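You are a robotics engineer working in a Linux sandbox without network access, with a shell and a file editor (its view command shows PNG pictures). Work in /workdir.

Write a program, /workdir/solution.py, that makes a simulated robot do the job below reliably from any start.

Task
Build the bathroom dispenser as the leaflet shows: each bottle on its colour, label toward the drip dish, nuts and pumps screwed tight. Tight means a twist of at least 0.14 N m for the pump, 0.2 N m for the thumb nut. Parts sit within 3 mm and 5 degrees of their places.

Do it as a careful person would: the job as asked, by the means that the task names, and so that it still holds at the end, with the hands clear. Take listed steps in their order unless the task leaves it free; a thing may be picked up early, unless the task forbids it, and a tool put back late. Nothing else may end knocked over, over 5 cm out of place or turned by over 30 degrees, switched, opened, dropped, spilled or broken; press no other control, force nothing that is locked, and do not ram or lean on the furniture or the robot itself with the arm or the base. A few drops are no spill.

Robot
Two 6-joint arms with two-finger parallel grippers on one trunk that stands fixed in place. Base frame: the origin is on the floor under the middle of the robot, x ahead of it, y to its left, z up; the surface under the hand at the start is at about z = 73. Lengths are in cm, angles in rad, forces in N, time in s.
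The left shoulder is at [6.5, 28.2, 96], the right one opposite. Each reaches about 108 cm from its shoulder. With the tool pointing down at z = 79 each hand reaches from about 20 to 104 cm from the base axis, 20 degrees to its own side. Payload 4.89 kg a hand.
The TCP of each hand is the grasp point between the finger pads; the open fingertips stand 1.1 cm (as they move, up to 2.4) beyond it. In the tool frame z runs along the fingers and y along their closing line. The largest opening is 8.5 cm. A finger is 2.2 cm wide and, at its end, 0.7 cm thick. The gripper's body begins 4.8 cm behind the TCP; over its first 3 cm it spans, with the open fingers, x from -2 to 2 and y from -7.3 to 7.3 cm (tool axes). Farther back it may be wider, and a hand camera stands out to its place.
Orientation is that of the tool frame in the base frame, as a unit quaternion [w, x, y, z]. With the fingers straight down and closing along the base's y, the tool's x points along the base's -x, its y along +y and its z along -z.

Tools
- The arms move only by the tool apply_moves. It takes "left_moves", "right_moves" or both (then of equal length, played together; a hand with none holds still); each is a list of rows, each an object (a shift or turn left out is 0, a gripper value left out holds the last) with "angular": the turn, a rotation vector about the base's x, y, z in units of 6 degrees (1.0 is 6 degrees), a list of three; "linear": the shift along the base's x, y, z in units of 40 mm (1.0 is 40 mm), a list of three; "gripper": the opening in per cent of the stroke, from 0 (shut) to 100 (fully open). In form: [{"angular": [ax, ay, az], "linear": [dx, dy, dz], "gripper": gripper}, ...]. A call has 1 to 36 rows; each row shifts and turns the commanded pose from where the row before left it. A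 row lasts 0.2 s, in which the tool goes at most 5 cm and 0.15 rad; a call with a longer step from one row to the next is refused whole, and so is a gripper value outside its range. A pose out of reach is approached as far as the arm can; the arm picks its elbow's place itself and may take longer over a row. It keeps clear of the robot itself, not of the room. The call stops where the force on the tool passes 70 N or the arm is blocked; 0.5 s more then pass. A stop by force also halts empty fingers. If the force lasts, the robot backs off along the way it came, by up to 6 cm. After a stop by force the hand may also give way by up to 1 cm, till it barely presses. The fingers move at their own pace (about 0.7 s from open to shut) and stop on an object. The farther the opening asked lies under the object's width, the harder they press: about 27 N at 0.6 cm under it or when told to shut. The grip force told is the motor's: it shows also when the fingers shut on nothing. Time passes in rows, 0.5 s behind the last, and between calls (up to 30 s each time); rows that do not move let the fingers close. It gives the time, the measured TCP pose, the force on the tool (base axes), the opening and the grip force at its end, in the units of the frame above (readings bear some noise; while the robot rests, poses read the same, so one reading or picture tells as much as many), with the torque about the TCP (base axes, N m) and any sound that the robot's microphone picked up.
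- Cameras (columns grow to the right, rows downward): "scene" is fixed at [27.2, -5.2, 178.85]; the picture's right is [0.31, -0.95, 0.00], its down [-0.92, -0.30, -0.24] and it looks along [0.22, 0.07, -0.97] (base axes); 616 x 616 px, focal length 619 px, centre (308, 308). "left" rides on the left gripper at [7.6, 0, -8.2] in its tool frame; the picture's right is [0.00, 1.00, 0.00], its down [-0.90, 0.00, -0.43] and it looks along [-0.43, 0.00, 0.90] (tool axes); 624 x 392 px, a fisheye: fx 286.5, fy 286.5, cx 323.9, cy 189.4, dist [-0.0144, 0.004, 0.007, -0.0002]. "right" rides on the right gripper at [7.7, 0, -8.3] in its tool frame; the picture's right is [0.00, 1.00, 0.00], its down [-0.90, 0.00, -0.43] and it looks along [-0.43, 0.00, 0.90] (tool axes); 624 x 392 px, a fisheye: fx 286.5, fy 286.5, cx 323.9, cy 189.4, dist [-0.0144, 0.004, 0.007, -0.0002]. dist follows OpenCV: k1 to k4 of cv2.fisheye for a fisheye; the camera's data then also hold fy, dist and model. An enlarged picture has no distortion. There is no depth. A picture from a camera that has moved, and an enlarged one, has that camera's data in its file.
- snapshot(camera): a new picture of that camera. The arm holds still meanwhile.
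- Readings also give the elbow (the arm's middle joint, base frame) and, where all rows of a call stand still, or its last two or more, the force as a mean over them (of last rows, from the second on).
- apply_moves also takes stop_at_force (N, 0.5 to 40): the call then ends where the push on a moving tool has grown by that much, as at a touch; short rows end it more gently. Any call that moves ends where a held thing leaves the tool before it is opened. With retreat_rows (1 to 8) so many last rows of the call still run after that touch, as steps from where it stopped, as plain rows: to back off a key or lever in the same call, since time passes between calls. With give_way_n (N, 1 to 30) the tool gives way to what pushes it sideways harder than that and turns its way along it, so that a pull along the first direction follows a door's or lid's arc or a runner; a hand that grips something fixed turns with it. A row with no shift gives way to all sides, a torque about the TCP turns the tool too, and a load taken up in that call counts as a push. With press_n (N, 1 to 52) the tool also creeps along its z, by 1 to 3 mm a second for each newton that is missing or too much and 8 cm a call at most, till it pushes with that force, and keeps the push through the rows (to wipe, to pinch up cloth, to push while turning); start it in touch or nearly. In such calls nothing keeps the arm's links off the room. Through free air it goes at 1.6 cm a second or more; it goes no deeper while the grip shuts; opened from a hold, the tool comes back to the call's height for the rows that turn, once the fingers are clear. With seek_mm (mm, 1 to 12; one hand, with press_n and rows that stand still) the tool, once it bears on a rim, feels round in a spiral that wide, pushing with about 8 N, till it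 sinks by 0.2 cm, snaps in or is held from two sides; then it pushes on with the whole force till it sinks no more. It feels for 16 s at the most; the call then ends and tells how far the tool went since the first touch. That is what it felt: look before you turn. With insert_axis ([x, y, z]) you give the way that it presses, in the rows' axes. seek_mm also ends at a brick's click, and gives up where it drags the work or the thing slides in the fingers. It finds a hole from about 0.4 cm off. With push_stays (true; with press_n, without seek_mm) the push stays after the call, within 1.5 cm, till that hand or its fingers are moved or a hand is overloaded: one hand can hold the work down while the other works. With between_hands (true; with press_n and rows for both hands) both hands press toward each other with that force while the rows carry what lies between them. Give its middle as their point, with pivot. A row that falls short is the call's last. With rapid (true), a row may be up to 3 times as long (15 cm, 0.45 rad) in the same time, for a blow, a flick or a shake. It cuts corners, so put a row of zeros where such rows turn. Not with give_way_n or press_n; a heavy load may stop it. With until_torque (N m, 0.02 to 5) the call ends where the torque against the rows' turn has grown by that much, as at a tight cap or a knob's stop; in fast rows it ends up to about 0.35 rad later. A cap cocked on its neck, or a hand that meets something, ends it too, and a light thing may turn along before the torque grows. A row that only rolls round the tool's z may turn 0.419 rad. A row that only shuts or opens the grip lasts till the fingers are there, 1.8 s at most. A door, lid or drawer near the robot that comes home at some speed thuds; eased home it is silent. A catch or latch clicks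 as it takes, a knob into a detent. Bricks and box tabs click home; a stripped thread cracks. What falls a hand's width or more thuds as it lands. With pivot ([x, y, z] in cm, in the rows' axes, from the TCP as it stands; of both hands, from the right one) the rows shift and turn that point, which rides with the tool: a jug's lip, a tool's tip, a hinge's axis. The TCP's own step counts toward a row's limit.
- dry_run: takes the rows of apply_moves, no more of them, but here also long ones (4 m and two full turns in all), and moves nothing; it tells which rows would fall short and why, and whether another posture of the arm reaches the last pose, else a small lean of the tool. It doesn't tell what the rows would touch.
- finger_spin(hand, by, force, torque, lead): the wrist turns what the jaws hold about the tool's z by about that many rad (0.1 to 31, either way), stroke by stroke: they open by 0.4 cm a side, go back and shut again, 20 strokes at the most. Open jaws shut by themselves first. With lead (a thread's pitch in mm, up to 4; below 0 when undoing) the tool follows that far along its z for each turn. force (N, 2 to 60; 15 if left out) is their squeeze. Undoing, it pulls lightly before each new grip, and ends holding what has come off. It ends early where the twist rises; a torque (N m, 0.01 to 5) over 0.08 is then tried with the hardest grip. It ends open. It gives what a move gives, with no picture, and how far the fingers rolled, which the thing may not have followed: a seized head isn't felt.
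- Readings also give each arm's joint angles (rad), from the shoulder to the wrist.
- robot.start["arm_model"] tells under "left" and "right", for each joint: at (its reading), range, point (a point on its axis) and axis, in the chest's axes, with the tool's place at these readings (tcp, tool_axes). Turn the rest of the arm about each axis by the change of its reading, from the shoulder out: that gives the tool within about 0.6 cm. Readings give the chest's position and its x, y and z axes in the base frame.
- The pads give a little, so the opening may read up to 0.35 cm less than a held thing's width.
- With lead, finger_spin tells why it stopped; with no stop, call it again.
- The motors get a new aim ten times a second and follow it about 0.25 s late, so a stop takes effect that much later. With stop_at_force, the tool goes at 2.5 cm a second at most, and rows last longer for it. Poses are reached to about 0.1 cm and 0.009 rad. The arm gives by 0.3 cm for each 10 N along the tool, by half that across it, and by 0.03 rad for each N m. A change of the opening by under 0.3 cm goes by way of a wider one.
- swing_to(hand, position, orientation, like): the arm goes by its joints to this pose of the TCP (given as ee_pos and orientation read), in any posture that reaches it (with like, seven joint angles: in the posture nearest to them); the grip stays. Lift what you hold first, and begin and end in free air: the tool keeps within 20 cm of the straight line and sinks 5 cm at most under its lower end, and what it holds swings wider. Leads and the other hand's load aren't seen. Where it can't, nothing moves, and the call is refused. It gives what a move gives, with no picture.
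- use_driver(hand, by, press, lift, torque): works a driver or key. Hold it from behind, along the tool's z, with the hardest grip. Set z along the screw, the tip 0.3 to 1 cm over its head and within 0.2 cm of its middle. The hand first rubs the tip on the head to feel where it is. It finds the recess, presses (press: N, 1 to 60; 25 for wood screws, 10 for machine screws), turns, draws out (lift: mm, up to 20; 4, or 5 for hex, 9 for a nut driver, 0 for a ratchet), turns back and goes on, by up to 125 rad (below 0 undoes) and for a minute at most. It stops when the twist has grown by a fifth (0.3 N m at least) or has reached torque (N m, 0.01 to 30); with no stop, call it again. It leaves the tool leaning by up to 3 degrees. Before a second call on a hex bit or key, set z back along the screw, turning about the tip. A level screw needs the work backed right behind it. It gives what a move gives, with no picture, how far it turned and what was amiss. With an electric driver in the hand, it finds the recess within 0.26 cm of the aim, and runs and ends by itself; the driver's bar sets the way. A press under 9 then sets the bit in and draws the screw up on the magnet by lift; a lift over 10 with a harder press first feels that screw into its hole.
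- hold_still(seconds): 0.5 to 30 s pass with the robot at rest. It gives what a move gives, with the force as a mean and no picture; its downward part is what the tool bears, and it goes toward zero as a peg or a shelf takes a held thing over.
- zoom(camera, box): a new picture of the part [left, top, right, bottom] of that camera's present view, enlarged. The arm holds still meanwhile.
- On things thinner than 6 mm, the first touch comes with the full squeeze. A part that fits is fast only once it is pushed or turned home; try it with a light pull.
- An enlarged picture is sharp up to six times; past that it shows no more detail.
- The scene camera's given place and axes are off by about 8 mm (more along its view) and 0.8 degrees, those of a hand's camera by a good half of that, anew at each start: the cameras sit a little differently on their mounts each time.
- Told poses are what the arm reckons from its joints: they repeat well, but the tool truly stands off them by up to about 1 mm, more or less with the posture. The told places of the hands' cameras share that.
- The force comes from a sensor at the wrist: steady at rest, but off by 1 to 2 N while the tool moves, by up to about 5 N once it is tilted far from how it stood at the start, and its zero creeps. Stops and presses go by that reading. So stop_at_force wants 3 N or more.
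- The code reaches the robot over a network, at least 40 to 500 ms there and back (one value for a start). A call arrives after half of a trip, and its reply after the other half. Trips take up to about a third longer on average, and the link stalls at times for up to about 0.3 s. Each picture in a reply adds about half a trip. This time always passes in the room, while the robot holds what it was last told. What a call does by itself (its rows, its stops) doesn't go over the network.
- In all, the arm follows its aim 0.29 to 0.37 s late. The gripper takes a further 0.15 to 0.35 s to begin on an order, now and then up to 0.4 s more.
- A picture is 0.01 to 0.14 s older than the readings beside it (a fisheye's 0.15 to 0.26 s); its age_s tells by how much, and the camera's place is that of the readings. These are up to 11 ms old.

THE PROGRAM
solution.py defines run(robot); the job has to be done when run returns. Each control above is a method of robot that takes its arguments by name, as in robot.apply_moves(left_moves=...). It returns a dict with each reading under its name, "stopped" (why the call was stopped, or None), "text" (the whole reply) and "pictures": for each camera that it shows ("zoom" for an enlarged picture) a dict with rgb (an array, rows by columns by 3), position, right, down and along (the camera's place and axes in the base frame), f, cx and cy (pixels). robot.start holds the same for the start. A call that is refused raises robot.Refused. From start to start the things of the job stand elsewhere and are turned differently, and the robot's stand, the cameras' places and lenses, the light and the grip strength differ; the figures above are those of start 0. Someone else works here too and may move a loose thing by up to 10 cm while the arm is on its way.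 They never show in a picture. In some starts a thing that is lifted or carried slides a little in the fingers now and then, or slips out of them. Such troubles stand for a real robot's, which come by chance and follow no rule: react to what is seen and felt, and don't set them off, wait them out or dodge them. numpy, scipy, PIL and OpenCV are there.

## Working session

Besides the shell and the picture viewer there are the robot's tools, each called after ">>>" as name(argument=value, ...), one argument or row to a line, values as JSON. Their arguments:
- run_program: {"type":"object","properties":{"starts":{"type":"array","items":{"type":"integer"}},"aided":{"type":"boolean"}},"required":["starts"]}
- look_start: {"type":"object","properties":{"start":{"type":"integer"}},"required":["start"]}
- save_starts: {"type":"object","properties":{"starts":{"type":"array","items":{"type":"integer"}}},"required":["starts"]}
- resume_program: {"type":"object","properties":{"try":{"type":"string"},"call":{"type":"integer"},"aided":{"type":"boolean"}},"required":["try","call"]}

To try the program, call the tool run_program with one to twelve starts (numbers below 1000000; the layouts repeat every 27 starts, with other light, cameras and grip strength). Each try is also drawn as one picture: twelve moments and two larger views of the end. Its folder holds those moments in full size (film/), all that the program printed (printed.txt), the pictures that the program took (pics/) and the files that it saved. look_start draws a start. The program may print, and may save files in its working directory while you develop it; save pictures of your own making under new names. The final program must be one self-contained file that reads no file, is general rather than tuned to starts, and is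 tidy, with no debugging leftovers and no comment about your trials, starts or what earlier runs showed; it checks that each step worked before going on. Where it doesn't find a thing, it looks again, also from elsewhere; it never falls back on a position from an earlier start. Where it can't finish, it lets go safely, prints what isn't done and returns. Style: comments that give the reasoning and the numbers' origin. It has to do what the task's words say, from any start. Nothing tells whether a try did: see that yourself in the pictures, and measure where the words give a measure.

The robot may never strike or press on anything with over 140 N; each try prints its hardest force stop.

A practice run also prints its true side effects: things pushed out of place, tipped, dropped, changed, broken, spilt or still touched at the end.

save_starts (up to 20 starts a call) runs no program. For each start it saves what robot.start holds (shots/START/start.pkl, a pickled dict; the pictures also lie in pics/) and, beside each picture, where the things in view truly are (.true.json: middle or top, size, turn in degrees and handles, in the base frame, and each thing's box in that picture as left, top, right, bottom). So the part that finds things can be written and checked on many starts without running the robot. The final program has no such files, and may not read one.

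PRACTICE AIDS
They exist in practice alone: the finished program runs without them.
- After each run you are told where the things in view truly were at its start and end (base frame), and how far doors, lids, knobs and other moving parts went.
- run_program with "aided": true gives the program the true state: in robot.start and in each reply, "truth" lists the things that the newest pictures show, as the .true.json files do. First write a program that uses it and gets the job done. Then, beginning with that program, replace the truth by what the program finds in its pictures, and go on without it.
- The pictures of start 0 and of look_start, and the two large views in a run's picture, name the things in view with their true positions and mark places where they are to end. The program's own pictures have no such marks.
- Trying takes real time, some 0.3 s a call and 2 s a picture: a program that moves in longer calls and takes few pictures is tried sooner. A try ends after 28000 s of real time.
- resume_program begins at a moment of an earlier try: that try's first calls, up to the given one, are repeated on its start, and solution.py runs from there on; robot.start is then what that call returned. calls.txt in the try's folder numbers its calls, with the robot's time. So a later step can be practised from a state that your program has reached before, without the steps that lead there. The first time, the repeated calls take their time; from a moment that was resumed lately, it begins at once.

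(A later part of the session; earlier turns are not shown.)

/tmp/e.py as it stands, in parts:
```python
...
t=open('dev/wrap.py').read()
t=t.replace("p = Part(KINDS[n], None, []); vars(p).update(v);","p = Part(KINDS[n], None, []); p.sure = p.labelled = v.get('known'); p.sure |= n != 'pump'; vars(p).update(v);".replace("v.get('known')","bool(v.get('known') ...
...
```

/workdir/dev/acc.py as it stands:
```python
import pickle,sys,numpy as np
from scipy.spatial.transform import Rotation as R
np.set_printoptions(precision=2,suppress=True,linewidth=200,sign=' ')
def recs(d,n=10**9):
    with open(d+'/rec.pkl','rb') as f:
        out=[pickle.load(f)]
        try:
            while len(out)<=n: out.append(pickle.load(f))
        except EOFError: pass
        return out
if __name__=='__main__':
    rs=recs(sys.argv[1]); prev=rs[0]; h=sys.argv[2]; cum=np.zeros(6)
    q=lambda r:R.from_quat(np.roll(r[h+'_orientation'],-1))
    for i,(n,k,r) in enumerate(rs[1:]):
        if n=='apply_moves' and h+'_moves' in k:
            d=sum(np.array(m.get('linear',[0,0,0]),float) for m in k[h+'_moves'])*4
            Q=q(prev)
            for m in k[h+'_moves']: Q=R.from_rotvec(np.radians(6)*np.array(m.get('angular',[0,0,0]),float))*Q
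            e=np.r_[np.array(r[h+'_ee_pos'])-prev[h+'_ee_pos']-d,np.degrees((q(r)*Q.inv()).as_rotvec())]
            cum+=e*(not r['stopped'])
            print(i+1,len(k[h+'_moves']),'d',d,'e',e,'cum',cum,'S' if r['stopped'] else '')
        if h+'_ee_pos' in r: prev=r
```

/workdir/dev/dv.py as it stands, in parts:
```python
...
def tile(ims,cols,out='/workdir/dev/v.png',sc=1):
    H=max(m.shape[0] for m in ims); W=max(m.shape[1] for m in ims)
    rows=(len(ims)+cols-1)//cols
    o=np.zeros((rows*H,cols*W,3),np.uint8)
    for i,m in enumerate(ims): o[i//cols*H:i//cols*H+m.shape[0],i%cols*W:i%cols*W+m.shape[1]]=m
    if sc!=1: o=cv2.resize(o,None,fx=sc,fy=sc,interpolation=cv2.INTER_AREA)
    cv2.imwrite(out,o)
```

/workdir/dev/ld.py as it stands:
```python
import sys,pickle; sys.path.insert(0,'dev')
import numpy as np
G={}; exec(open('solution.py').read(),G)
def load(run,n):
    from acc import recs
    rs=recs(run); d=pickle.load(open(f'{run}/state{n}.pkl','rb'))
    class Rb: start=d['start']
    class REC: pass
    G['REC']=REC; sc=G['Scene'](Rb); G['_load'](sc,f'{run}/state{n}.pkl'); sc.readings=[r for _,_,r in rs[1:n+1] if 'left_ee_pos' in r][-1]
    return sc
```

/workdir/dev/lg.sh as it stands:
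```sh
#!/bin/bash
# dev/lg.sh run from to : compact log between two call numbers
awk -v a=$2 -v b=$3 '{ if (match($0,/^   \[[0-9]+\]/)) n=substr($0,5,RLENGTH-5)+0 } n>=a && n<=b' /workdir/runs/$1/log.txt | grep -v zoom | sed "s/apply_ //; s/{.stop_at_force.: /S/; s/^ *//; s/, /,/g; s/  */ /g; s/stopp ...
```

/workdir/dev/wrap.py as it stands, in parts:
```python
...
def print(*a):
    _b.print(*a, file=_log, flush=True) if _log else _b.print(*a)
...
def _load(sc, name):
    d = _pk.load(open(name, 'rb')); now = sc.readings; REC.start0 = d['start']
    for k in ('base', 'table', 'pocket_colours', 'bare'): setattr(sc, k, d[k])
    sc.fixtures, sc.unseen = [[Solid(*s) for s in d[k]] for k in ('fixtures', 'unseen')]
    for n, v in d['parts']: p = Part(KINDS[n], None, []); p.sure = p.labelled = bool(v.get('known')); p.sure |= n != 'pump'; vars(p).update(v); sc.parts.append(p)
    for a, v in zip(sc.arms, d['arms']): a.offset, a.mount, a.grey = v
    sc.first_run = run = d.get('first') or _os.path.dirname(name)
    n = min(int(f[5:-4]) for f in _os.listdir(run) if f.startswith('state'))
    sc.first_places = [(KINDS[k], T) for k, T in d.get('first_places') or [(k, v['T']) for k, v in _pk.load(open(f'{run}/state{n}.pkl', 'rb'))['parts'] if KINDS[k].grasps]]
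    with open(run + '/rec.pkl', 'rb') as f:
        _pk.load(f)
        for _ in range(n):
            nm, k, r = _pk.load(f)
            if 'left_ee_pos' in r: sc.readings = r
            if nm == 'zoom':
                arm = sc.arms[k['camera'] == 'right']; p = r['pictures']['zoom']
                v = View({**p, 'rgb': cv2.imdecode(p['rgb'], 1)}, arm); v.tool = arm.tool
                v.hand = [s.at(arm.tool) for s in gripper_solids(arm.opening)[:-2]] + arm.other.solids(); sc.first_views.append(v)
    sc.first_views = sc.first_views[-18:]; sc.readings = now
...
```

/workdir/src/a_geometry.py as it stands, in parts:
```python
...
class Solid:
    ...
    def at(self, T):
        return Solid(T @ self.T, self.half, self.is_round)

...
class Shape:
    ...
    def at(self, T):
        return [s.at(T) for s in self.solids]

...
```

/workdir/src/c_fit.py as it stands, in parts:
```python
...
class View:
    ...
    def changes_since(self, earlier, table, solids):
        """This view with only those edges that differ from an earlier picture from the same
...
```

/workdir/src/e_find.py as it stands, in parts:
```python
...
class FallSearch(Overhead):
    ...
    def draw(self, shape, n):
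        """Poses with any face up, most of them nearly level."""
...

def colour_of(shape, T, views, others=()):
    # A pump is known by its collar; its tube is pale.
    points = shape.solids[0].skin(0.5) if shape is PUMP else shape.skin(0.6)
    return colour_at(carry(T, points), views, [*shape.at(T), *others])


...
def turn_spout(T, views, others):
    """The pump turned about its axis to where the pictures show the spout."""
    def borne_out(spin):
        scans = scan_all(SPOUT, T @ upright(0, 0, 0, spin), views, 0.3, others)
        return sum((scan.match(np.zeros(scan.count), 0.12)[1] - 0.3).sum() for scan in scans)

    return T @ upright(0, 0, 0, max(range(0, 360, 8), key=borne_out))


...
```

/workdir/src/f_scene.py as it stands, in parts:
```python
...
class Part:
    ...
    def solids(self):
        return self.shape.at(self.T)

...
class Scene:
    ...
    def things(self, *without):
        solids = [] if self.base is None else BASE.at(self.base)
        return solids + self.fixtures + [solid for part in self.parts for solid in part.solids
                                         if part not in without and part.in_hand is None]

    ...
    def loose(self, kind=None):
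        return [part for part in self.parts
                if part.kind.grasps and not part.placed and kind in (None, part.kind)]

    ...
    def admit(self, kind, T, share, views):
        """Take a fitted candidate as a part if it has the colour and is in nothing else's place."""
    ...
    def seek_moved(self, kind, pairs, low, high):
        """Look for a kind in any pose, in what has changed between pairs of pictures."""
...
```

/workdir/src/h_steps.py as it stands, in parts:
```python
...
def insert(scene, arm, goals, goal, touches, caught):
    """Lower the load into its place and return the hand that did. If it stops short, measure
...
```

```bash
cd /workdir && dev/lg.sh 025_start0 232 252 150 | grep -v "^\[" | tail -22; echo; dev/lg.sh 025_start7 250 274 150 | grep "fit BAR" | awk 'NR%3==0' | tail -32;  dev/lg.sh 025_start7 274 317 150 | cut -c1-140
```

```text
fit SLEEVE v5 s0.33 [51.05 -2.9 76.22] yaw -16.5 tilt 88.1 d [ 0.13 -0.08 -0.27] 0.4
fit SLEEVE v5 s0.32 [51.02 -2.9 76.11] yaw 11.1 tilt 90.4 d [ 0.1 -0.08 -0.38] 5.3
fit SLEEVE v5 s0.34 [51.06 -2.91 76.38] yaw 171.7 tilt 89.0 d [ 0.14 -0.08 -0.11] 1.4
fit SLEEVE v5 s0.33 [51.05 -2.9 76.22] yaw 162.4 tilt 87.9 d [ 0.14 -0.07 -0.27] 0.3
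fit SLEEVE v5 s0.32 [51.02 -2.9 76.12] yaw -175.0 tilt 90.2 d [ 0.1 -0.08 -0.37] 5.2
fit SLEEVE v5 s0.39 [54.43 10.04 75.83] yaw 179.8 tilt 90.3 d [ 0.23 -0.07 -0.36] 0.4
fit SLEEVE v5 s0.40 [54.45 10.1 75.72] yaw 180.0 tilt 89.3 d [ 0.25 -0.01 -0.47] 0.7
fit SLEEVE v5 s0.39 [54.45 10.07 75.73] yaw 179.8 tilt 89.4 d [ 0.25 -0.04 -0.46] 8.0
fit SLEEVE v5 s0.39 [54.4 -0.46 75.81] yaw 179.9 tilt 90.3 d [ 0.19 -0.07 -0.4 ] 0.4
fit SLEEVE v5 s0.40 [54.4 -0.4 75.84] yaw 180.0 tilt 90.7 d [ 0.19 -0.01 -0.37] 0.7
fit SLEEVE v5 s0.40 [54.4 -0.43 75.84] yaw 180.0 tilt 90.7 d [ 0.19 -0.04 -0.37] 1.3
fit SLEEVE v5 s0.40 [54.4 -0.44 75.81] yaw -0.1 tilt 90.5 d [ 0.19 -0.05 -0.39] 0.5
fit SLEEVE v5 s0.40 [54.4 -0.41 75.83] yaw -0.1 tilt 90.6 d [ 0.19 -0.02 -0.38] 0.6
fit SLEEVE v5 s0.39 [54.39 -0.5 75.86] yaw 0.0 tilt 90.8 d [ 0.19 -0.1 -0.35] 2.4
fit SLEEVE v5 s0.31 [52.64 1.51 75.42] yaw 179.1 tilt 91.1 d [ 0.17 -0.08 -0.29] 0.2
fit SLEEVE v5 s0.30 [52.64 1.36 75.42] yaw 178.7 tilt 91.8 d [ 0.17 -0.24 -0.29] 0.8
fit SLEEVE v5 s0.30 [52.64 1.37 75.41] yaw 179.1 tilt 91.7 d [ 0.17 -0.22 -0.3 ] 8.0
fit SLEEVE v5 s0.31 [52.71 12.04 75.26] yaw 179.4 tilt 89.3 d [ 0.17 -0.06 -0.27] 0.3
fit SLEEVE v5 s0.30 [52.75 11.86 75.12] yaw 178.9 tilt 88.5 d [ 0.21 -0.23 -0.41] 0.6
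fit SLEEVE v5 s0.30 [52.72 12.03 75.23] yaw 179.3 tilt 89.3 d [ 0.19 -0.07 -0.3 ] 8.0
fit SLEEVE v5 s0.31 [52.71 12.03 75.26] yaw -0.6 tilt 89.4 d [ 0.17 -0.06 -0.26] 0.4
fit SLEEVE v5 s0.30 [52.75 11.84 75.11] yaw -1.1 tilt 88.4 d [ 0.21 -0.25 -0.42] 0.6

fit BAR v5 s0.48 [52.24 17.32 74.16] yaw 1.3 tilt 0.0 d [-0.01 -0.06 -0.03] 0.4
fit BAR v5 s0.31 [52.28 5.31 73. ] yaw 1.3 tilt 0.0 d [-0.26 0.23 0. ] 3.0
fit BAR v5 s0.76 [52.34 11.32 74.15] yaw -178.7 tilt 1.9 d [ 0.08 0.03 -0.23] 2.6
fit BAR v5 s0.51 [52.45 5.32 74.16] yaw 1.3 tilt 3.7 d [-0.15 -0.04 -0.14] 5.7
fit BAR v5 s0.51 [52.5 5.32 74.96] yaw 1.3 tilt 176.3 d [-0.23 -0.03 -0.13] 5.7
fit BAR v5 s0.51 [52.5 5.32 74.96] yaw -178.7 tilt 176.3 d [-0.23 -0.03 -0.13] 5.8
fit BAR v5 s0.49 [52.24 17.32 74.95] yaw 1.2 tilt 176.5 d [-0.06 0.04 -0. ] 2.0
fit BAR v5 s0.49 [52.19 17.31 74.16] yaw 1.2 tilt 3.5 d [-0.07 0.04 -0. ] 2.0
fit BAR v5 s0.49 [52.19 17.31 74.16] yaw -178.8 tilt 3.5 d [-0.07 0.04 -0. ] 2.0
fit BAR v5 s0.33 [50.45 11.58 76.14] yaw 155.9 tilt 80.5 d [0.14 0.29 0.45] 1.2
fit BAR v5 s0.33 [49.66 11.57 76.27] yaw 155.9 tilt 99.5 d [0.14 0.29 0.45] 1.2
fit BAR v5 s0.33 [49.66 11.58 76.27] yaw -24.1 tilt 99.5 d [0.14 0.29 0.45] 1.2
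fit BAR v3 s0.55 [52.2 17.33 74.21] yaw 1.3 tilt 0.7 d [-0.03 0.02 0.04] 0.7
fit BAR v3 s0.55 [52.21 17.33 75.01] yaw 1.3 tilt 179.3 d [-0.02 0.02 0.04] 0.7
fit BAR v3 s0.55 [52.21 17.33 75.01] yaw -178.7 tilt 179.3 d [-0.03 0.02 0.04] 0.7
fit BAR v3 s0.55 [52.2 17.33 74.21] yaw 1.3 tilt 0.7 d [-0.03 0.02 0.04] 0.7
fit BAR v3 s0.55 [52.2 17.33 74.21] yaw 1.3 tilt 0.7 d [-0.03 0.02 0.04] 0.7
fit BAR v3 s0.55 [52.2 17.33 74.21] yaw 1.3 tilt 0.7 d [-0.03 0.02 0.04] 0.7
fit BAR v3 s0.55 [52.21 17.33 75.01] yaw 1.3 tilt 179.3 d [-0.02 0.02 0.04] 0.7
fit BAR v3 s0.55 [52.21 17.33 75.01] yaw 1.3 tilt 179.3 d [-0.02 0.02 0.04] 0.7
fit BAR v3 s0.55 [52.21 17.33 75.01] yaw 1.3 tilt 179.3 d [-0.02 0.02 0.04] 0.7
fit BAR v3 s0.55 [52.21 17.33 75.01] yaw -178.7 tilt 179.3 d [-0.03 0.02 0.04] 0.7
fit BAR v3 s0.55 [52.21 17.33 75.01] yaw -178.7 tilt 179.3 d [-0.03 0.02 0.04] 0.7
fit BAR v3 s0.55 [52.21 17.33 75.01] yaw -178.7 tilt 179.3 d [-0.03 0.02 0.04] 0.7
FOUND bar @274 [52.2 17.3 74.6] tilt 0>179 err 6.0 true tilt 0
[275] 690s l n16 p[52.3,17.4,83.42] F[-0.3,0.6,-0.1] Tz-0.02 op6.05/0.1 
fit NUT v1 s0.77 [46.35 7.19 73.03] yaw -1.7 tilt 0.0 d [-0.02 0.02 -0. ] 0.0
fit BAR v1 s0.55 [52.24 17.33 74.18] yaw -178.8 tilt 0.7 d [ 0.03 -0.01 -0.03] 0.1
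fit BAR v1 s0.55 [52.24 17.33 74.18] yaw -178.8 tilt 0.7 d [ 0.03 -0. -0.03] 0.1
[277] 692s l n3 p[52.32,17.47,80.02] F[-0.2,0.4,-0.2] Tz-0.01 op6.05/0.2 
[278] 695s l n8 S7.0} p[52.22,17.34,76.53] F[-0.5,0.4,-0.1] Tz-0.01 op6.05/0.1 
[279] 697s l n1 p[52.22,17.34,76.53] F[-0.8,0.2,-0.3] Tz-0.1 op4.2/23.7 
[280] 699s l n4 S25} p[52.26,17.34,78.01] F[-0.8,0.8,-1.8] Tz-0.02 op4.2/24.0 
[281] 700s l n1 p[52.25,17.35,78.5] F[-0.4,-0.1,-2.4] Tz-0.02 op4.2/23.8 
[282] 704s l n18 p[68.65,10.98,91.91] F[-0.5,0.2,-1.9] Tz-0.02 op4.2/23.5 
fit None v1 s0.69 [-0.02 0.01 -0.03] yaw 0.0 tilt 0.0 d [-0.02 0.01 -0.03] 0.0
fit None v1 s0.72 [-0.07 -0.04 0.15] yaw -0.0 tilt 0.0 d [-0.07 -0.04 0.15] 0.0
fit None v2 s0.68 [68.59 10.86 91.82] yaw 90.4 tilt 179.0 d [-0.08 -0.03 -0.09] 0.7
fit None v2 s0.68 [68.58 10.86 91.82] yaw 90.4 tilt 179.0 d [-0.09 -0.03 -0.1 ] 0.8
fit None v2 s0.68 [68.59 10.86 91.82] yaw 90.4 tilt 179.0 d [-0.08 -0.03 -0.09] 0.7
[285] 707s l n3 p[68.68,11.08,91.85] F[-0.3,0.2,-1.6] Tz-0.01 op4.2/23.9 
[286] 710s l n15 S7.0} p[68.73,10.98,89.25] F[-0.1,0.6,-1.3] Tz-0.01 op4.2/24.0 STOP12
[287] 712s l n9 S20.0} p[68.76,10.95,89.15] F[-0.3,0.4,-1.6] Tz-0.03 op4.2/24.0 STOP8
The bar did not go home (1.2 cm short); lifting it to try again.
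[288] 714s l n3 p[68.69,10.98,91.88] F[-0.7,0.0,-2.0] Tz-0.04 op4.2/24.0 
[289] 716s l n3 p[68.7,10.97,91.88] F[-0.1,0.2,-2.0] Tz-0.03 op4.2/23.6 
fit None v1 s0.72 [-0.04 0.01 -0.19] yaw -0.0 tilt 0.0 d [-0.04 0.01 -0.19] 0.0
fit None v1 s0.69 [-0.02 0.04 0.06] yaw -0.0 tilt 0.0 d [-0.02 0.04 0.06] 0.0
fit None v2 s0.32 [68.67 10.82 91.97] yaw 90.0 tilt 177.9 d [-0.05 -0.06 0.08] 1.5
fit None v2 s0.39 [68.8 10.68 92.19] yaw 90.2 tilt 174.3 d [ 0.08 -0.2 0.31] 5.1
fit None v2 s0.62 [68.78 10.45 92.05] yaw 89.1 tilt 169.1 d [ 0.07 -0.43 0.17] 10.2
fit None v2 s0.25 [68.65 -2.18 92.13] yaw 89.4 tilt 176.1 d [ 0.01 -0.01 0.39] 4.6
fit None v2 s0.26 [68.71 -0.92 91.93] yaw 89.7 tilt 176.6 d [ 0.06 -0.25 0.17] 4.1
fit None v2 s0.23 [68.62 1.51 91.47] yaw 89.3 tilt 177.0 d [-0.04 0.68 -0.31] 3.6
fit None v2 s0.23 [68.69 3.15 91.53] yaw 89.7 tilt 175.8 d [ 0.02 0.81 -0.26] 3.5
fit None v2 s0.28 [68.7 4.45 91.76] yaw 89.6 tilt 177.6 d [ 0.03 0.61 -0.05] 3.1
fit None v2 s0.35 [68.69 5.8 91.75] yaw 89.3 tilt 174.2 d [ 0. 0.47 -0.07] 5.2
fit None v2 s0.34 [68.71 6. 91.9 ] yaw 89.3 tilt 174.4 d [ 0.02 -0.83 0.06] 5.0
fit None v2 s0.33 [68.73 9.07 92.07] yaw 89.2 tilt 173.4 d [0.02 0.73 0.21] 6.0
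fit None v2 s0.45 [68.75 10.63 92.11] yaw 89.7 tilt 172.9 d [0.04 0.8 0.23] 6.5
fit None v2 s0.29 [68.77 11.85 92.46] yaw 90.2 tilt 176.8 d [0.05 0.52 0.57] 2.7
fit None v2 s0.34 [68.77 12.85 92.45] yaw 89.7 tilt 173.8 d [0.04 0.02 0.54] 5.6
fit None v2 s0.32 [68.74 14.09 92.55] yaw 89.3 tilt 173.3 d [ 0. -0.24 0.63] 6.1
fit None v2 s0.38 [68.75 16.19 91.66] yaw 89.8 tilt 177.3 d [ 0.01 0.35 -0.29] 2.1
fit None v2 s0.34 [68.72 16.96 91.59] yaw 89.6 tilt 177.3 d [-0.03 -0.37 -0.37] 2.1
fit None v2 s0.30 [68.73 18.36 92.65] yaw 90.4 tilt 178.8 d [-0.03 -0.47 0.67] 1.8
fit None v2 s0.26 [68.73 20.37 92.68] yaw 90.7 tilt 178.6 d [-0.04 0.04 0.69] 2.2
fit None v2 s0.29 [68.79 22.58 92.66] yaw 89.4 tilt 178.8 d [0.01 0.74 0.65] 1.8
fit None v2 s0.32 [68.75 23.69 92.58] yaw 89.8 tilt 178.5 d [-0.04 0.36 0.55] 2.1
[292] 720s l n4 p[68.65,11.49,91.74] F[0.0,0.3,-1.8] Tz-0.02 op4.2/23.8 
[293] 723s l n17 S7.0} p[68.67,11.34,89.09] F[-0.5,-0.4,-0.1] Tz-0.03 op4.2/23.6 STOP13
[294] 726s l n9 S20.0} p[68.66,11.36,88.96] F[0.1,-0.5,-1.0] Tz-0.03 op4.2/23.9 STOP8
The bar did not go home (1.3 cm short); lifting it to try again.
[295] 727s l n3 p[68.64,11.45,91.78] F[-0.3,-0.2,-2.1] Tz-0.02 op4.2/23.8 
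[296] 728s l n3 p[68.62,11.44,91.68] F[0.1,0.5,-1.8] Tz-0.03 op4.2/23.6 
fit None v1 s0.73 [0. 0.04 0.01] yaw -0.0 tilt 0.0 d [0. 0.04 0.01] 0.0
fit None v1 s0.70 [-0.03 0.06 0.05] yaw -0.0 tilt 0.0 d [-0.03 0.06 0.05] 0.0
fit None v2 s0.27 [68.71 11.35 91.69] yaw 89.7 tilt 171.0 d [ 0.08 0. -0. ] 0.7
fit None v2 s0.27 [68.58 11.51 92.21] yaw 90.5 tilt 174.8 d [-0.06 0.16 0.53] 4.5
fit None v2 s0.63 [68.63 11.13 91.8 ] yaw 90.5 tilt 178.6 d [-0.01 -0.22 0.11] 10.6
fit None v2 s0.21 [68.62 -0.86 93.57] yaw 90.5 tilt 172.9 d [-0.03 0.46 -0.25] 2.5
fit None v2 s0.23 [68.59 0.36 93.49] yaw 90.2 tilt 173.5 d [-0.06 0.2 -0.09] 3.1
fit None v2 s0.21 [68.63 1.65 93.28] yaw 90.2 tilt 169.1 d [-0.01 0.02 -0.05] 1.3
fit None v2 s0.25 [68.67 2.68 93.46] yaw 90.0 tilt 173.6 d [ 0.03 -0.43 0.39] 3.2
fit None v2 s0.25 [68.62 4.84 92.57] yaw 90.1 tilt 168.3 d [-0.03 0.25 -0.25] 2.1
fit None v2 s0.25 [68.6 6.37 92.15] yaw 90.1 tilt 172.7 d [-0.05 0.3 -0.43] 2.3
fit None v2 s0.25 [68.57 7.02 92.85] yaw 90.1 tilt 170.0 d [-0.07 -0.53 0.52] 0.5
fit None v2 s0.25 [68.59 9.79 92.35] yaw 90.2 tilt 173.3 d [-0.05 0.76 0.27] 3.0
fit None v2 s0.27 [68.69 11.11 91.55] yaw 90.1 tilt 176.1 d [ 0.05 0.6 -0.28] 5.7
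fit None v2 s0.33 [68.62 12.74 91.17] yaw 89.9 tilt 170.6 d [-0.01 0.75 -0.41] 0.4
fit None v2 s0.33 [68.63 13.27 91.4 ] yaw 89.9 tilt 175.1 d [-0.01 -0.19 0.07] 4.7
fit None v2 s0.29 [68.67 15.13 91.49] yaw 90.2 tilt 167.9 d [0.04 0.19 0.41] 2.6
fit None v2 s0.36 [68.69 16.09 91.16] yaw 90.0 tilt 174.0 d [ 0.06 -0.34 0.33] 3.6
fit None v2 s0.32 [68.67 18.7 90.85] yaw 89.8 tilt 170.5 d [0.04 0.8 0.27] 0.2
fit None v2 s0.34 [68.62 19.32 90.96] yaw 90.2 tilt 167.8 d [-0.01 -0.07 0.63] 2.7
fit None v2 s0.22 [68.66 20.72 90.67] yaw 90.0 tilt 166.9 d [ 0.04 -0.15 0.59] 3.6
fit None v2 s0.26 [68.62 22.92 89.84] yaw 90.1 tilt 168.8 d [0. 0.58 0. ] 1.6
fit None v2 s0.26 [68.62 23.07 89.78] yaw 90.4 tilt 167.2 d [ 0. -0.75 0.2 ] 3.3
[299] 733s l n4 p[68.69,11.58,91.56] F[-0.5,0.1,-1.9] Tz0.0 op4.2/24.0 
[300] 736s l n17 S7.0} p[68.75,11.56,88.79] F[0.4,0.7,0.2] Tz-0.03 op4.2/23.7 STOP13
[301] 739s l n9 S20.0} p[68.77,11.61,88.13] F[0.1,-0.9,14.3] Tz-0.02 op4.2/23.4 
The bar did not go home (0.6 cm short); lifting it to try again.
[302] 740s l n4 p[68.73,11.63,90.78] F[-0.5,0.4,-2.4] Tz-0.03 op4.2/22.9 
[303] 742s l n3 p[68.61,11.56,91.51] F[-0.2,0.8,-2.1] Tz-0.03 op4.2/23.3 
fit None v1 s0.71 [-0.07 0.1 -0.19] yaw 0.0 tilt 0.0 d [-0.07 0.1 -0.19] 0.0
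fit None v1 s0.71 [-0.03 0.05 0.05] yaw -0.0 tilt 0.0 d [-0.03 0.05 0.05] 0.0
fit None v2 s0.29 [68.65 11.41 91.52] yaw 90.1 tilt 159.9 d [ 0.02 -0.06 0.01] 0.4
fit None v2 s0.33 [68.66 10.99 91.1 ] yaw 89.8 tilt 160.9 d [ 0.03 -0.47 -0.42] 1.0
fit None v2 s0.48 [68.6 11.1 92.57] yaw 89.9 tilt 171.0 d [-0.03 -0.36 1.05] 11.1
fit None v2 s0.19 [68.58 -0.7 96.37] yaw 89.4 tilt 161.3 d [ 0.02 -0.5 0.6 ] 1.4
fit None v2 s0.23 [68.65 1.88 94.48] yaw 89.8 tilt 164.0 d [ 0.08 0.67 -0.78] 4.2
fit None v2 s0.23 [68.55 1.87 94.68] yaw 89.4 tilt 163.0 d [-0.03 -0.75 -0.06] 3.2
fit None v2 s0.28 [68.54 3.82 93.96] yaw 89.3 tilt 162.9 d [-0.05 -0.2 -0.27] 3.1
fit None v2 s0.26 [68.57 5.25 94.01] yaw 89.8 tilt 163.6 d [-0.03 -0.19 0.29] 3.7
fit None v2 s0.28 [68.61 7.15 92.75] yaw 89.7 tilt 162.2 d [ 0.01 0.31 -0.45] 2.3
fit None v2 s0.31 [68.63 8.06 92.76] yaw 89.6 tilt 162.9 d [ 0.02 -0.2 0.07] 3.1
fit None v2 s0.27 [68.66 10.09 91.82] yaw 89.8 tilt 164.1 d [ 0.04 0.43 -0.35] 4.2
fit None v2 s0.30 [68.62 11.37 91.64] yaw 90.1 tilt 163.5 d [-0.01 0.3 -0.02] 3.6
fit None v2 s0.30 [68.63 12.67 91.41] yaw 90.0 tilt 162.4 d [-0. 0.19 0.26] 2.5
fit None v2 s0.27 [68.63 13.23 91.07] yaw 89.2 tilt 156.2 d [-0.01 -0.66 0.44] 3.8
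fit None v2 s0.23 [68.64 15.71 90.07] yaw 89.6 tilt 157.1 d [-0. 0.41 -0.05] 2.8
fit None v2 s0.31 [68.66 17.35 89.69] yaw 89.8 tilt 161.9 d [-0. 0.64 0.08] 2.0
fit None v2 s0.28 [68.66 18.04 88.9 ] yaw 89.6 tilt 161.7 d [-0.01 -0.08 -0.19] 1.8
fit None v2 s0.28 [68.69 18.89 89.03] yaw 89.8 tilt 156.1 d [ 0.02 -0.64 0.45] 3.8
fit None v2 s0.31 [68.77 21.44 87.63] yaw 88.7 tilt 162.8 d [ 0.09 0.51 -0.44] 3.1
fit None v2 s0.29 [68.67 22.88 87.29] yaw 89.5 tilt 157.2 d [-0.01 0.53 -0.27] 2.7
[306] 747s l n8 p[56.72,2.35,105.65] F[-0.5,0.7,-2.6] Tz-0.02 op4.2/23.4 
fit None v1 s0.56 [-0.01 0.05 0.02] yaw 0.0 tilt 0.0 d [-0.01 0.05 0.02] 0.0
fit None v2 s0.56 [ 56.76 2.08 105.47] yaw 84.5 tilt 146.0 d [ 0.02 -0.18 -0.18] 0.5
fit None v2 s0.61 [ 56.78 1.87 105.4 ] yaw 83.9 tilt 145.7 d [ 0.04 -0.39 -0.26] 0.3
fit None v2 s0.61 [ 56.78 1.86 105.4 ] yaw 83.9 tilt 145.7 d [ 0.04 -0.39 -0.26] 0.3
fit None v2 s0.65 [ 55.81 -6.91 111.27] yaw 83.4 tilt 143.3 d [ 0.06 0.01 -0.42] 2.7
fit None v2 s0.64 [ 55.81 -5.31 111.04] yaw 83.9 tilt 147.6 d [-0.08 0.37 0.17] 1.8
fit None v2 s0.48 [ 56. -4.04 110.08] yaw 83.2 tilt 143.8 d [-0.02 0.39 0.03] 2.3
fit None v2 s0.49 [ 56.15 -2.97 109.12] yaw 83.8 tilt 144.0 d [-0. 0.21 -0.11] 2.1
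fit None v2 s0.43 [ 56.3 -2.28 108.21] yaw 83.3 tilt 142.2 d [ 0.01 -0.35 -0.2 ] 3.9
fit None v2 s0.39 [ 56.55 -0.51 106.99] yaw 84.3 tilt 147.1 d [ 0.13 0.18 -0.6 ] 1.1
fit None v2 s0.43 [ 56.57 0.69 106.51] yaw 84.4 tilt 147.9 d [ 0.01 0.12 -0.26] 1.9
fit None v2 s0.63 [ 56.79 2.04 105.41] yaw 84.1 tilt 145.5 d [ 0.1 0.23 -0.53] 0.5
fit None v2 s0.64 [ 56.79 2.06 105.41] yaw 84.0 tilt 145.5 d [-0.03 -1. 0.28] 0.6
fit None v2 s0.35 [ 56.88 4.14 105.04] yaw 84.1 tilt 142.8 d [-0.08 -0.17 0.73] 3.3
fit None v2 s0.37 [ 56.88 5.14 104.24] yaw 82.3 tilt 144.3 d [-0.21 -0.43 0.75] 2.3
fit None v2 s0.23 [ 57.27 6.37 102.48] yaw 84.5 tilt 147.5 d [ 0.05 -0.44 -0.19] 1.5
fit None v2 s0.25 [ 57.34 7.23 101.99] yaw 83.3 tilt 142.3 d [-0.02 -0.83 0.15] 3.7
fit None v2 s0.25 [ 57.5 9.92 100.93] yaw 84.7 tilt 148.8 d [ 0. 0.61 -0.09] 2.9
fit None v2 s0.25 [57.63 10.52 99.79] yaw 84.7 tilt 148.6 d [ 0.01 -0.04 -0.41] 2.6
fit None v2 s0.30 [57.75 12.3 99.27] yaw 84.9 tilt 150.3 d [-0.01 0.5 -0.11] 4.4
[309] 757s l n30 p[57.8,-3.11,99.27] F[-0.4,1.1,-2.0] Tz-0.04 op4.2/23.8 
[310] 764s r n30 p[64.22,-17.44,110.93] F[1.3,0.4,0.0] Tz0.1 op6.05/0.0 
fit BAR v1 s0.23 [ 61.61 -12.24 104.43] yaw -159.2 tilt 9.0 d [0.02 0.01 0.06] 0.3
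fit BAR v1 s0.34 [ 61.93 -12.09 104.14] yaw -159.7 tilt 8.3 d [ 0.34 0.16 -0.22] 1.0
[312] 766s r n3 p[63.46,-15.26,108.1] F[1.3,0.7,-0.1] Tz0.13 op6.05/0.2 
[313] 768s r n8 S7.0} p[62.48,-13.07,105.61] F[0.7,0.4,-0.5] Tz0.07 op6.05/0.1 
[314] 770s r n1 p[62.49,-13.08,105.61] F[1.2,0.1,-0.6] Tz0.09 op0.0/17.3 
[315] 772s r n1 p[62.5,-13.08,105.61] F[0.8,0.3,-0.8] Tz0.08 op6.01/0.0 
[316] 774s r n5 p[64.64,-17.52,110.62] F[0.8,1.0,-0.5] Tz0.11 op6.01/0.1 
! Trying again,since the right hand missed the bar.
[317] 782s r n30 p[57.58,-19.41,110.53] F[0.8,1.4,0.5] Tz0.01 op8.48/0.1 
! Trying again,since the bar sits too badly in the fingers.
! Trying again,since the bar sits too badly in the fingers.
! Trying again,since the bar sits too badly in the fingers.
! Trying again,since the bar sits too badly in the fingers.
! Trying again,since the bar sits too badly in the fingers.
! Trying again,since the bar sits too badly in the fingers.
! Trying again,since the bar sits too badly in the fingers.
! Trying again,since the bar sits too badly in the fingers.
! Trying again,since the bar sits too badly in the fingers.
Not done,since the bar sits too badly in the fingers: the lock bar,the thumb nuts,the pumps.
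! Trying again,since the bar sits too badly in the fingers.
! Trying again,since the bar sits too badly in the fingers.
! Trying again,since the bar sits too badly in the fingers.
The left hand is not clear,since the bar sits too badly in the fingers.
```

```bash
cd /workdir && cat > dev/fs.py <<'EOF'
"""python3 dev/fs.py run stateN kind from to : redo the search for a dropped part on the recorded revisit pictures"""
import sys,time,io,contextlib,os; sys.path.insert(0,'dev')
import numpy as np
from ld import G,load
from acc import recs
import cv2,dv
np.set_printoptions(precision=2,suppress=True,linewidth=200)
def views_of(run,sc,a,b):
    rs=recs(run,b+1); out=[]; tr=None
    for c in range(a,min(b+1,len(rs))):
        name,k,r=rs[c]
        if name!='zoom': continue
        sc.readings=[x for _,_,x in rs[1:c+1] if 'left_ee_pos' in x][-1]
        arm=sc.arms[k['camera']=='right']; p=dict(r['pictures']['zoom']); p['rgb']=cv2.imdecode(p['rgb'],1)
        v=G['View'](p,arm); v.tool=arm.tool; v.call=c; v.hand=[s.at(arm.tool) for s in G['gripper_solids'](arm.opening)[:-2]]+arm.other.solids(); out.append(v); tr=r.get('truth')
    return out,tr
def pairs_of(sc,views):
    return [(v,o) for v in views for o in sc.first_views if o.arm is v.arm and np.less(G['gap'](v.tool,o.tool),(.5,1.5)).all() and abs(v.f-o.f)<5]
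if __name__=='__main__':
    run='runs/'+sys.argv[1]; sc=load(run,int(sys.argv[2])); kind=G['KINDS'][sys.argv[3]]
    views,tr=views_of(run,sc,int(sys.argv[4]),int(sys.argv[5])); pairs=pairs_of(sc,views)[:5]
    print([v.call for v,_ in pairs]); G['VERBOSE']=0
    for p in sc.loose(kind):
        if len(sc.loose(kind))==1 or not any(kind.name in t['name'] and np.linalg.norm(p.middle-t['centre'])<1 for t in tr): sc.parts.remove(p); break
    ts=[t for t in tr if kind.name in t['name'] and not any(np.linalg.norm(p.middle-t['centre'])<1 for p in sc.parts)]; print(ts)
    place=np.array(ts[0]['centre']); t=time.time(); admit=sc.admit
    def a(kind,T,share,views):
        n=len(sc.parts); m=G['merit'](kind.shape,T,views,sc.things()); c=G['colour_of'](kind.shape,T,views,sc.things()); admit(kind,T,share,views)
        print(G['carry'](T,kind.shape.middle),f"tilt {G['tilt_of'](T):.0f} s{share:.2f} m{m:.0f}",c,'OK' if len(sc.parts)>n else '')
    sc.admit=a; sc.seats=[]
    sc.seek_moved(kind,pairs,place-24,place+24); print(time.time()-t)
    ims=[]
    for v,o in pairs[:3]:
        ims.append(dv.draw(G,v,[(p.shape,p.T) for p in sc.loose(kind)]))
    for v,o in pairs[:3]:
        m=dv.draw(G,v,[]); ims.append((m*(0.3+0.7*v.changes_since(o,sc.table,[]).fresh[...,None])).astype(np.uint8))
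    dv.tile(ims,3,sc=.7)
EOF
sed -i "s#d=pickle.load(open(f'{run}/state{n}.pkl','rb'))#d=pickle.load(open(f'{run}/state{n}.pkl','rb')); G['VERBOSE']=0#" dev/ld.py
python3 dev/fs.py 025_start17 272 bar 280 302 2>&1 | tail -24
```

```text
Traceback (most recent call last):
  File "/workdir/dev/fs.py", line 4, in <module>
    from ld import G,load
  File "/workdir/dev/ld.py", line 3, in <module>
    G={}; exec(open('solution.py').read(),G)
          ~~~~^^^^^^^^^^^^^^^^^^^^^^^^^^^^^^
  File "<string>", line 2483, in <module>
ValueError: invalid literal for int() with base 10: '/workdir'
```

```bash
cd /workdir && sed -i "s#^G={}; exec(open('solution.py').read(),G)#import glob; G={}; exec(compile(''.join(open(f).read() for f in sorted(glob.glob('src/*.py')))+open('dev/wrap.py').read(),'all','exec'),G)#" dev/ld.py && python3 dev/fs.py 025_start17 272 bar 280 302 2>&1 | tail -24
```

```text
[285, 287, 289, 291, 294]
[{'name': 'lock bar', 'centre': [66.8, -4.0, 77.2], 'size': [26.0, 4.2, 0.8], 'yaw': -90.0, 'tilt': 180, 'foot_top_z': [76.8, 77.6]}]
[63.8  -4.23 75.31] tilt 78 s0.58 m778 [-0.01  0.02 -0.27] 
[63.79 -5.48 75.32] tilt 78 s0.57 m760 [-0.01  0.02 -0.27] 
[63.79 -4.3  75.31] tilt 78 s0.56 m709 [-0.01  0.02 -0.27] 
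[63.79 -5.14 75.3 ] tilt 78 s0.53 m621 [-0.01  0.02 -0.26] 
[63.48 -6.4  73.86] tilt 78 s0.52 m620 [-0.01  0.03 -0.24] 
[63.78 -6.33 75.28] tilt 78 s0.53 m616 [-0.01  0.03 -0.26] 
[63.71 -3.52 74.88] tilt 78 s0.50 m532 [-0.01  0.02 -0.23] 
[63.77 -7.22 75.27] tilt 78 s0.50 m525 [-0.01  0.04 -0.25] 
[61.6  -4.63 73.22] tilt 0 s0.19 m-301 [-0.01  0.04 -0.04] 
[61.61 -7.16 73.22] tilt 0 s0.19 m-303 [-0.02  0.05 -0.05] 
[61.63 -2.73 73.23] tilt 0 s0.18 m-346 [-0.01  0.03 -0.03] 
[61.6  -8.81 73.24] tilt 0 s0.17 m-371 [-0.02  0.05 -0.05] 
[61.65 -5.28 74.52] tilt 0 s0.12 m-505 [-0.02  0.05 -0.05] 
[61.27 -8.52 74.51] tilt 0 s0.11 m-534 [-0.02  0.06 -0.04] 
[ 61.87   0.65  74.49] tilt 0 s0.11 m-543 [-0.01  0.03 -0.01] 
[ 61.24 -10.32  74.52] tilt 0 s0.10 m-571 [-0.02  0.07 -0.03] 
43.65845823287964
```

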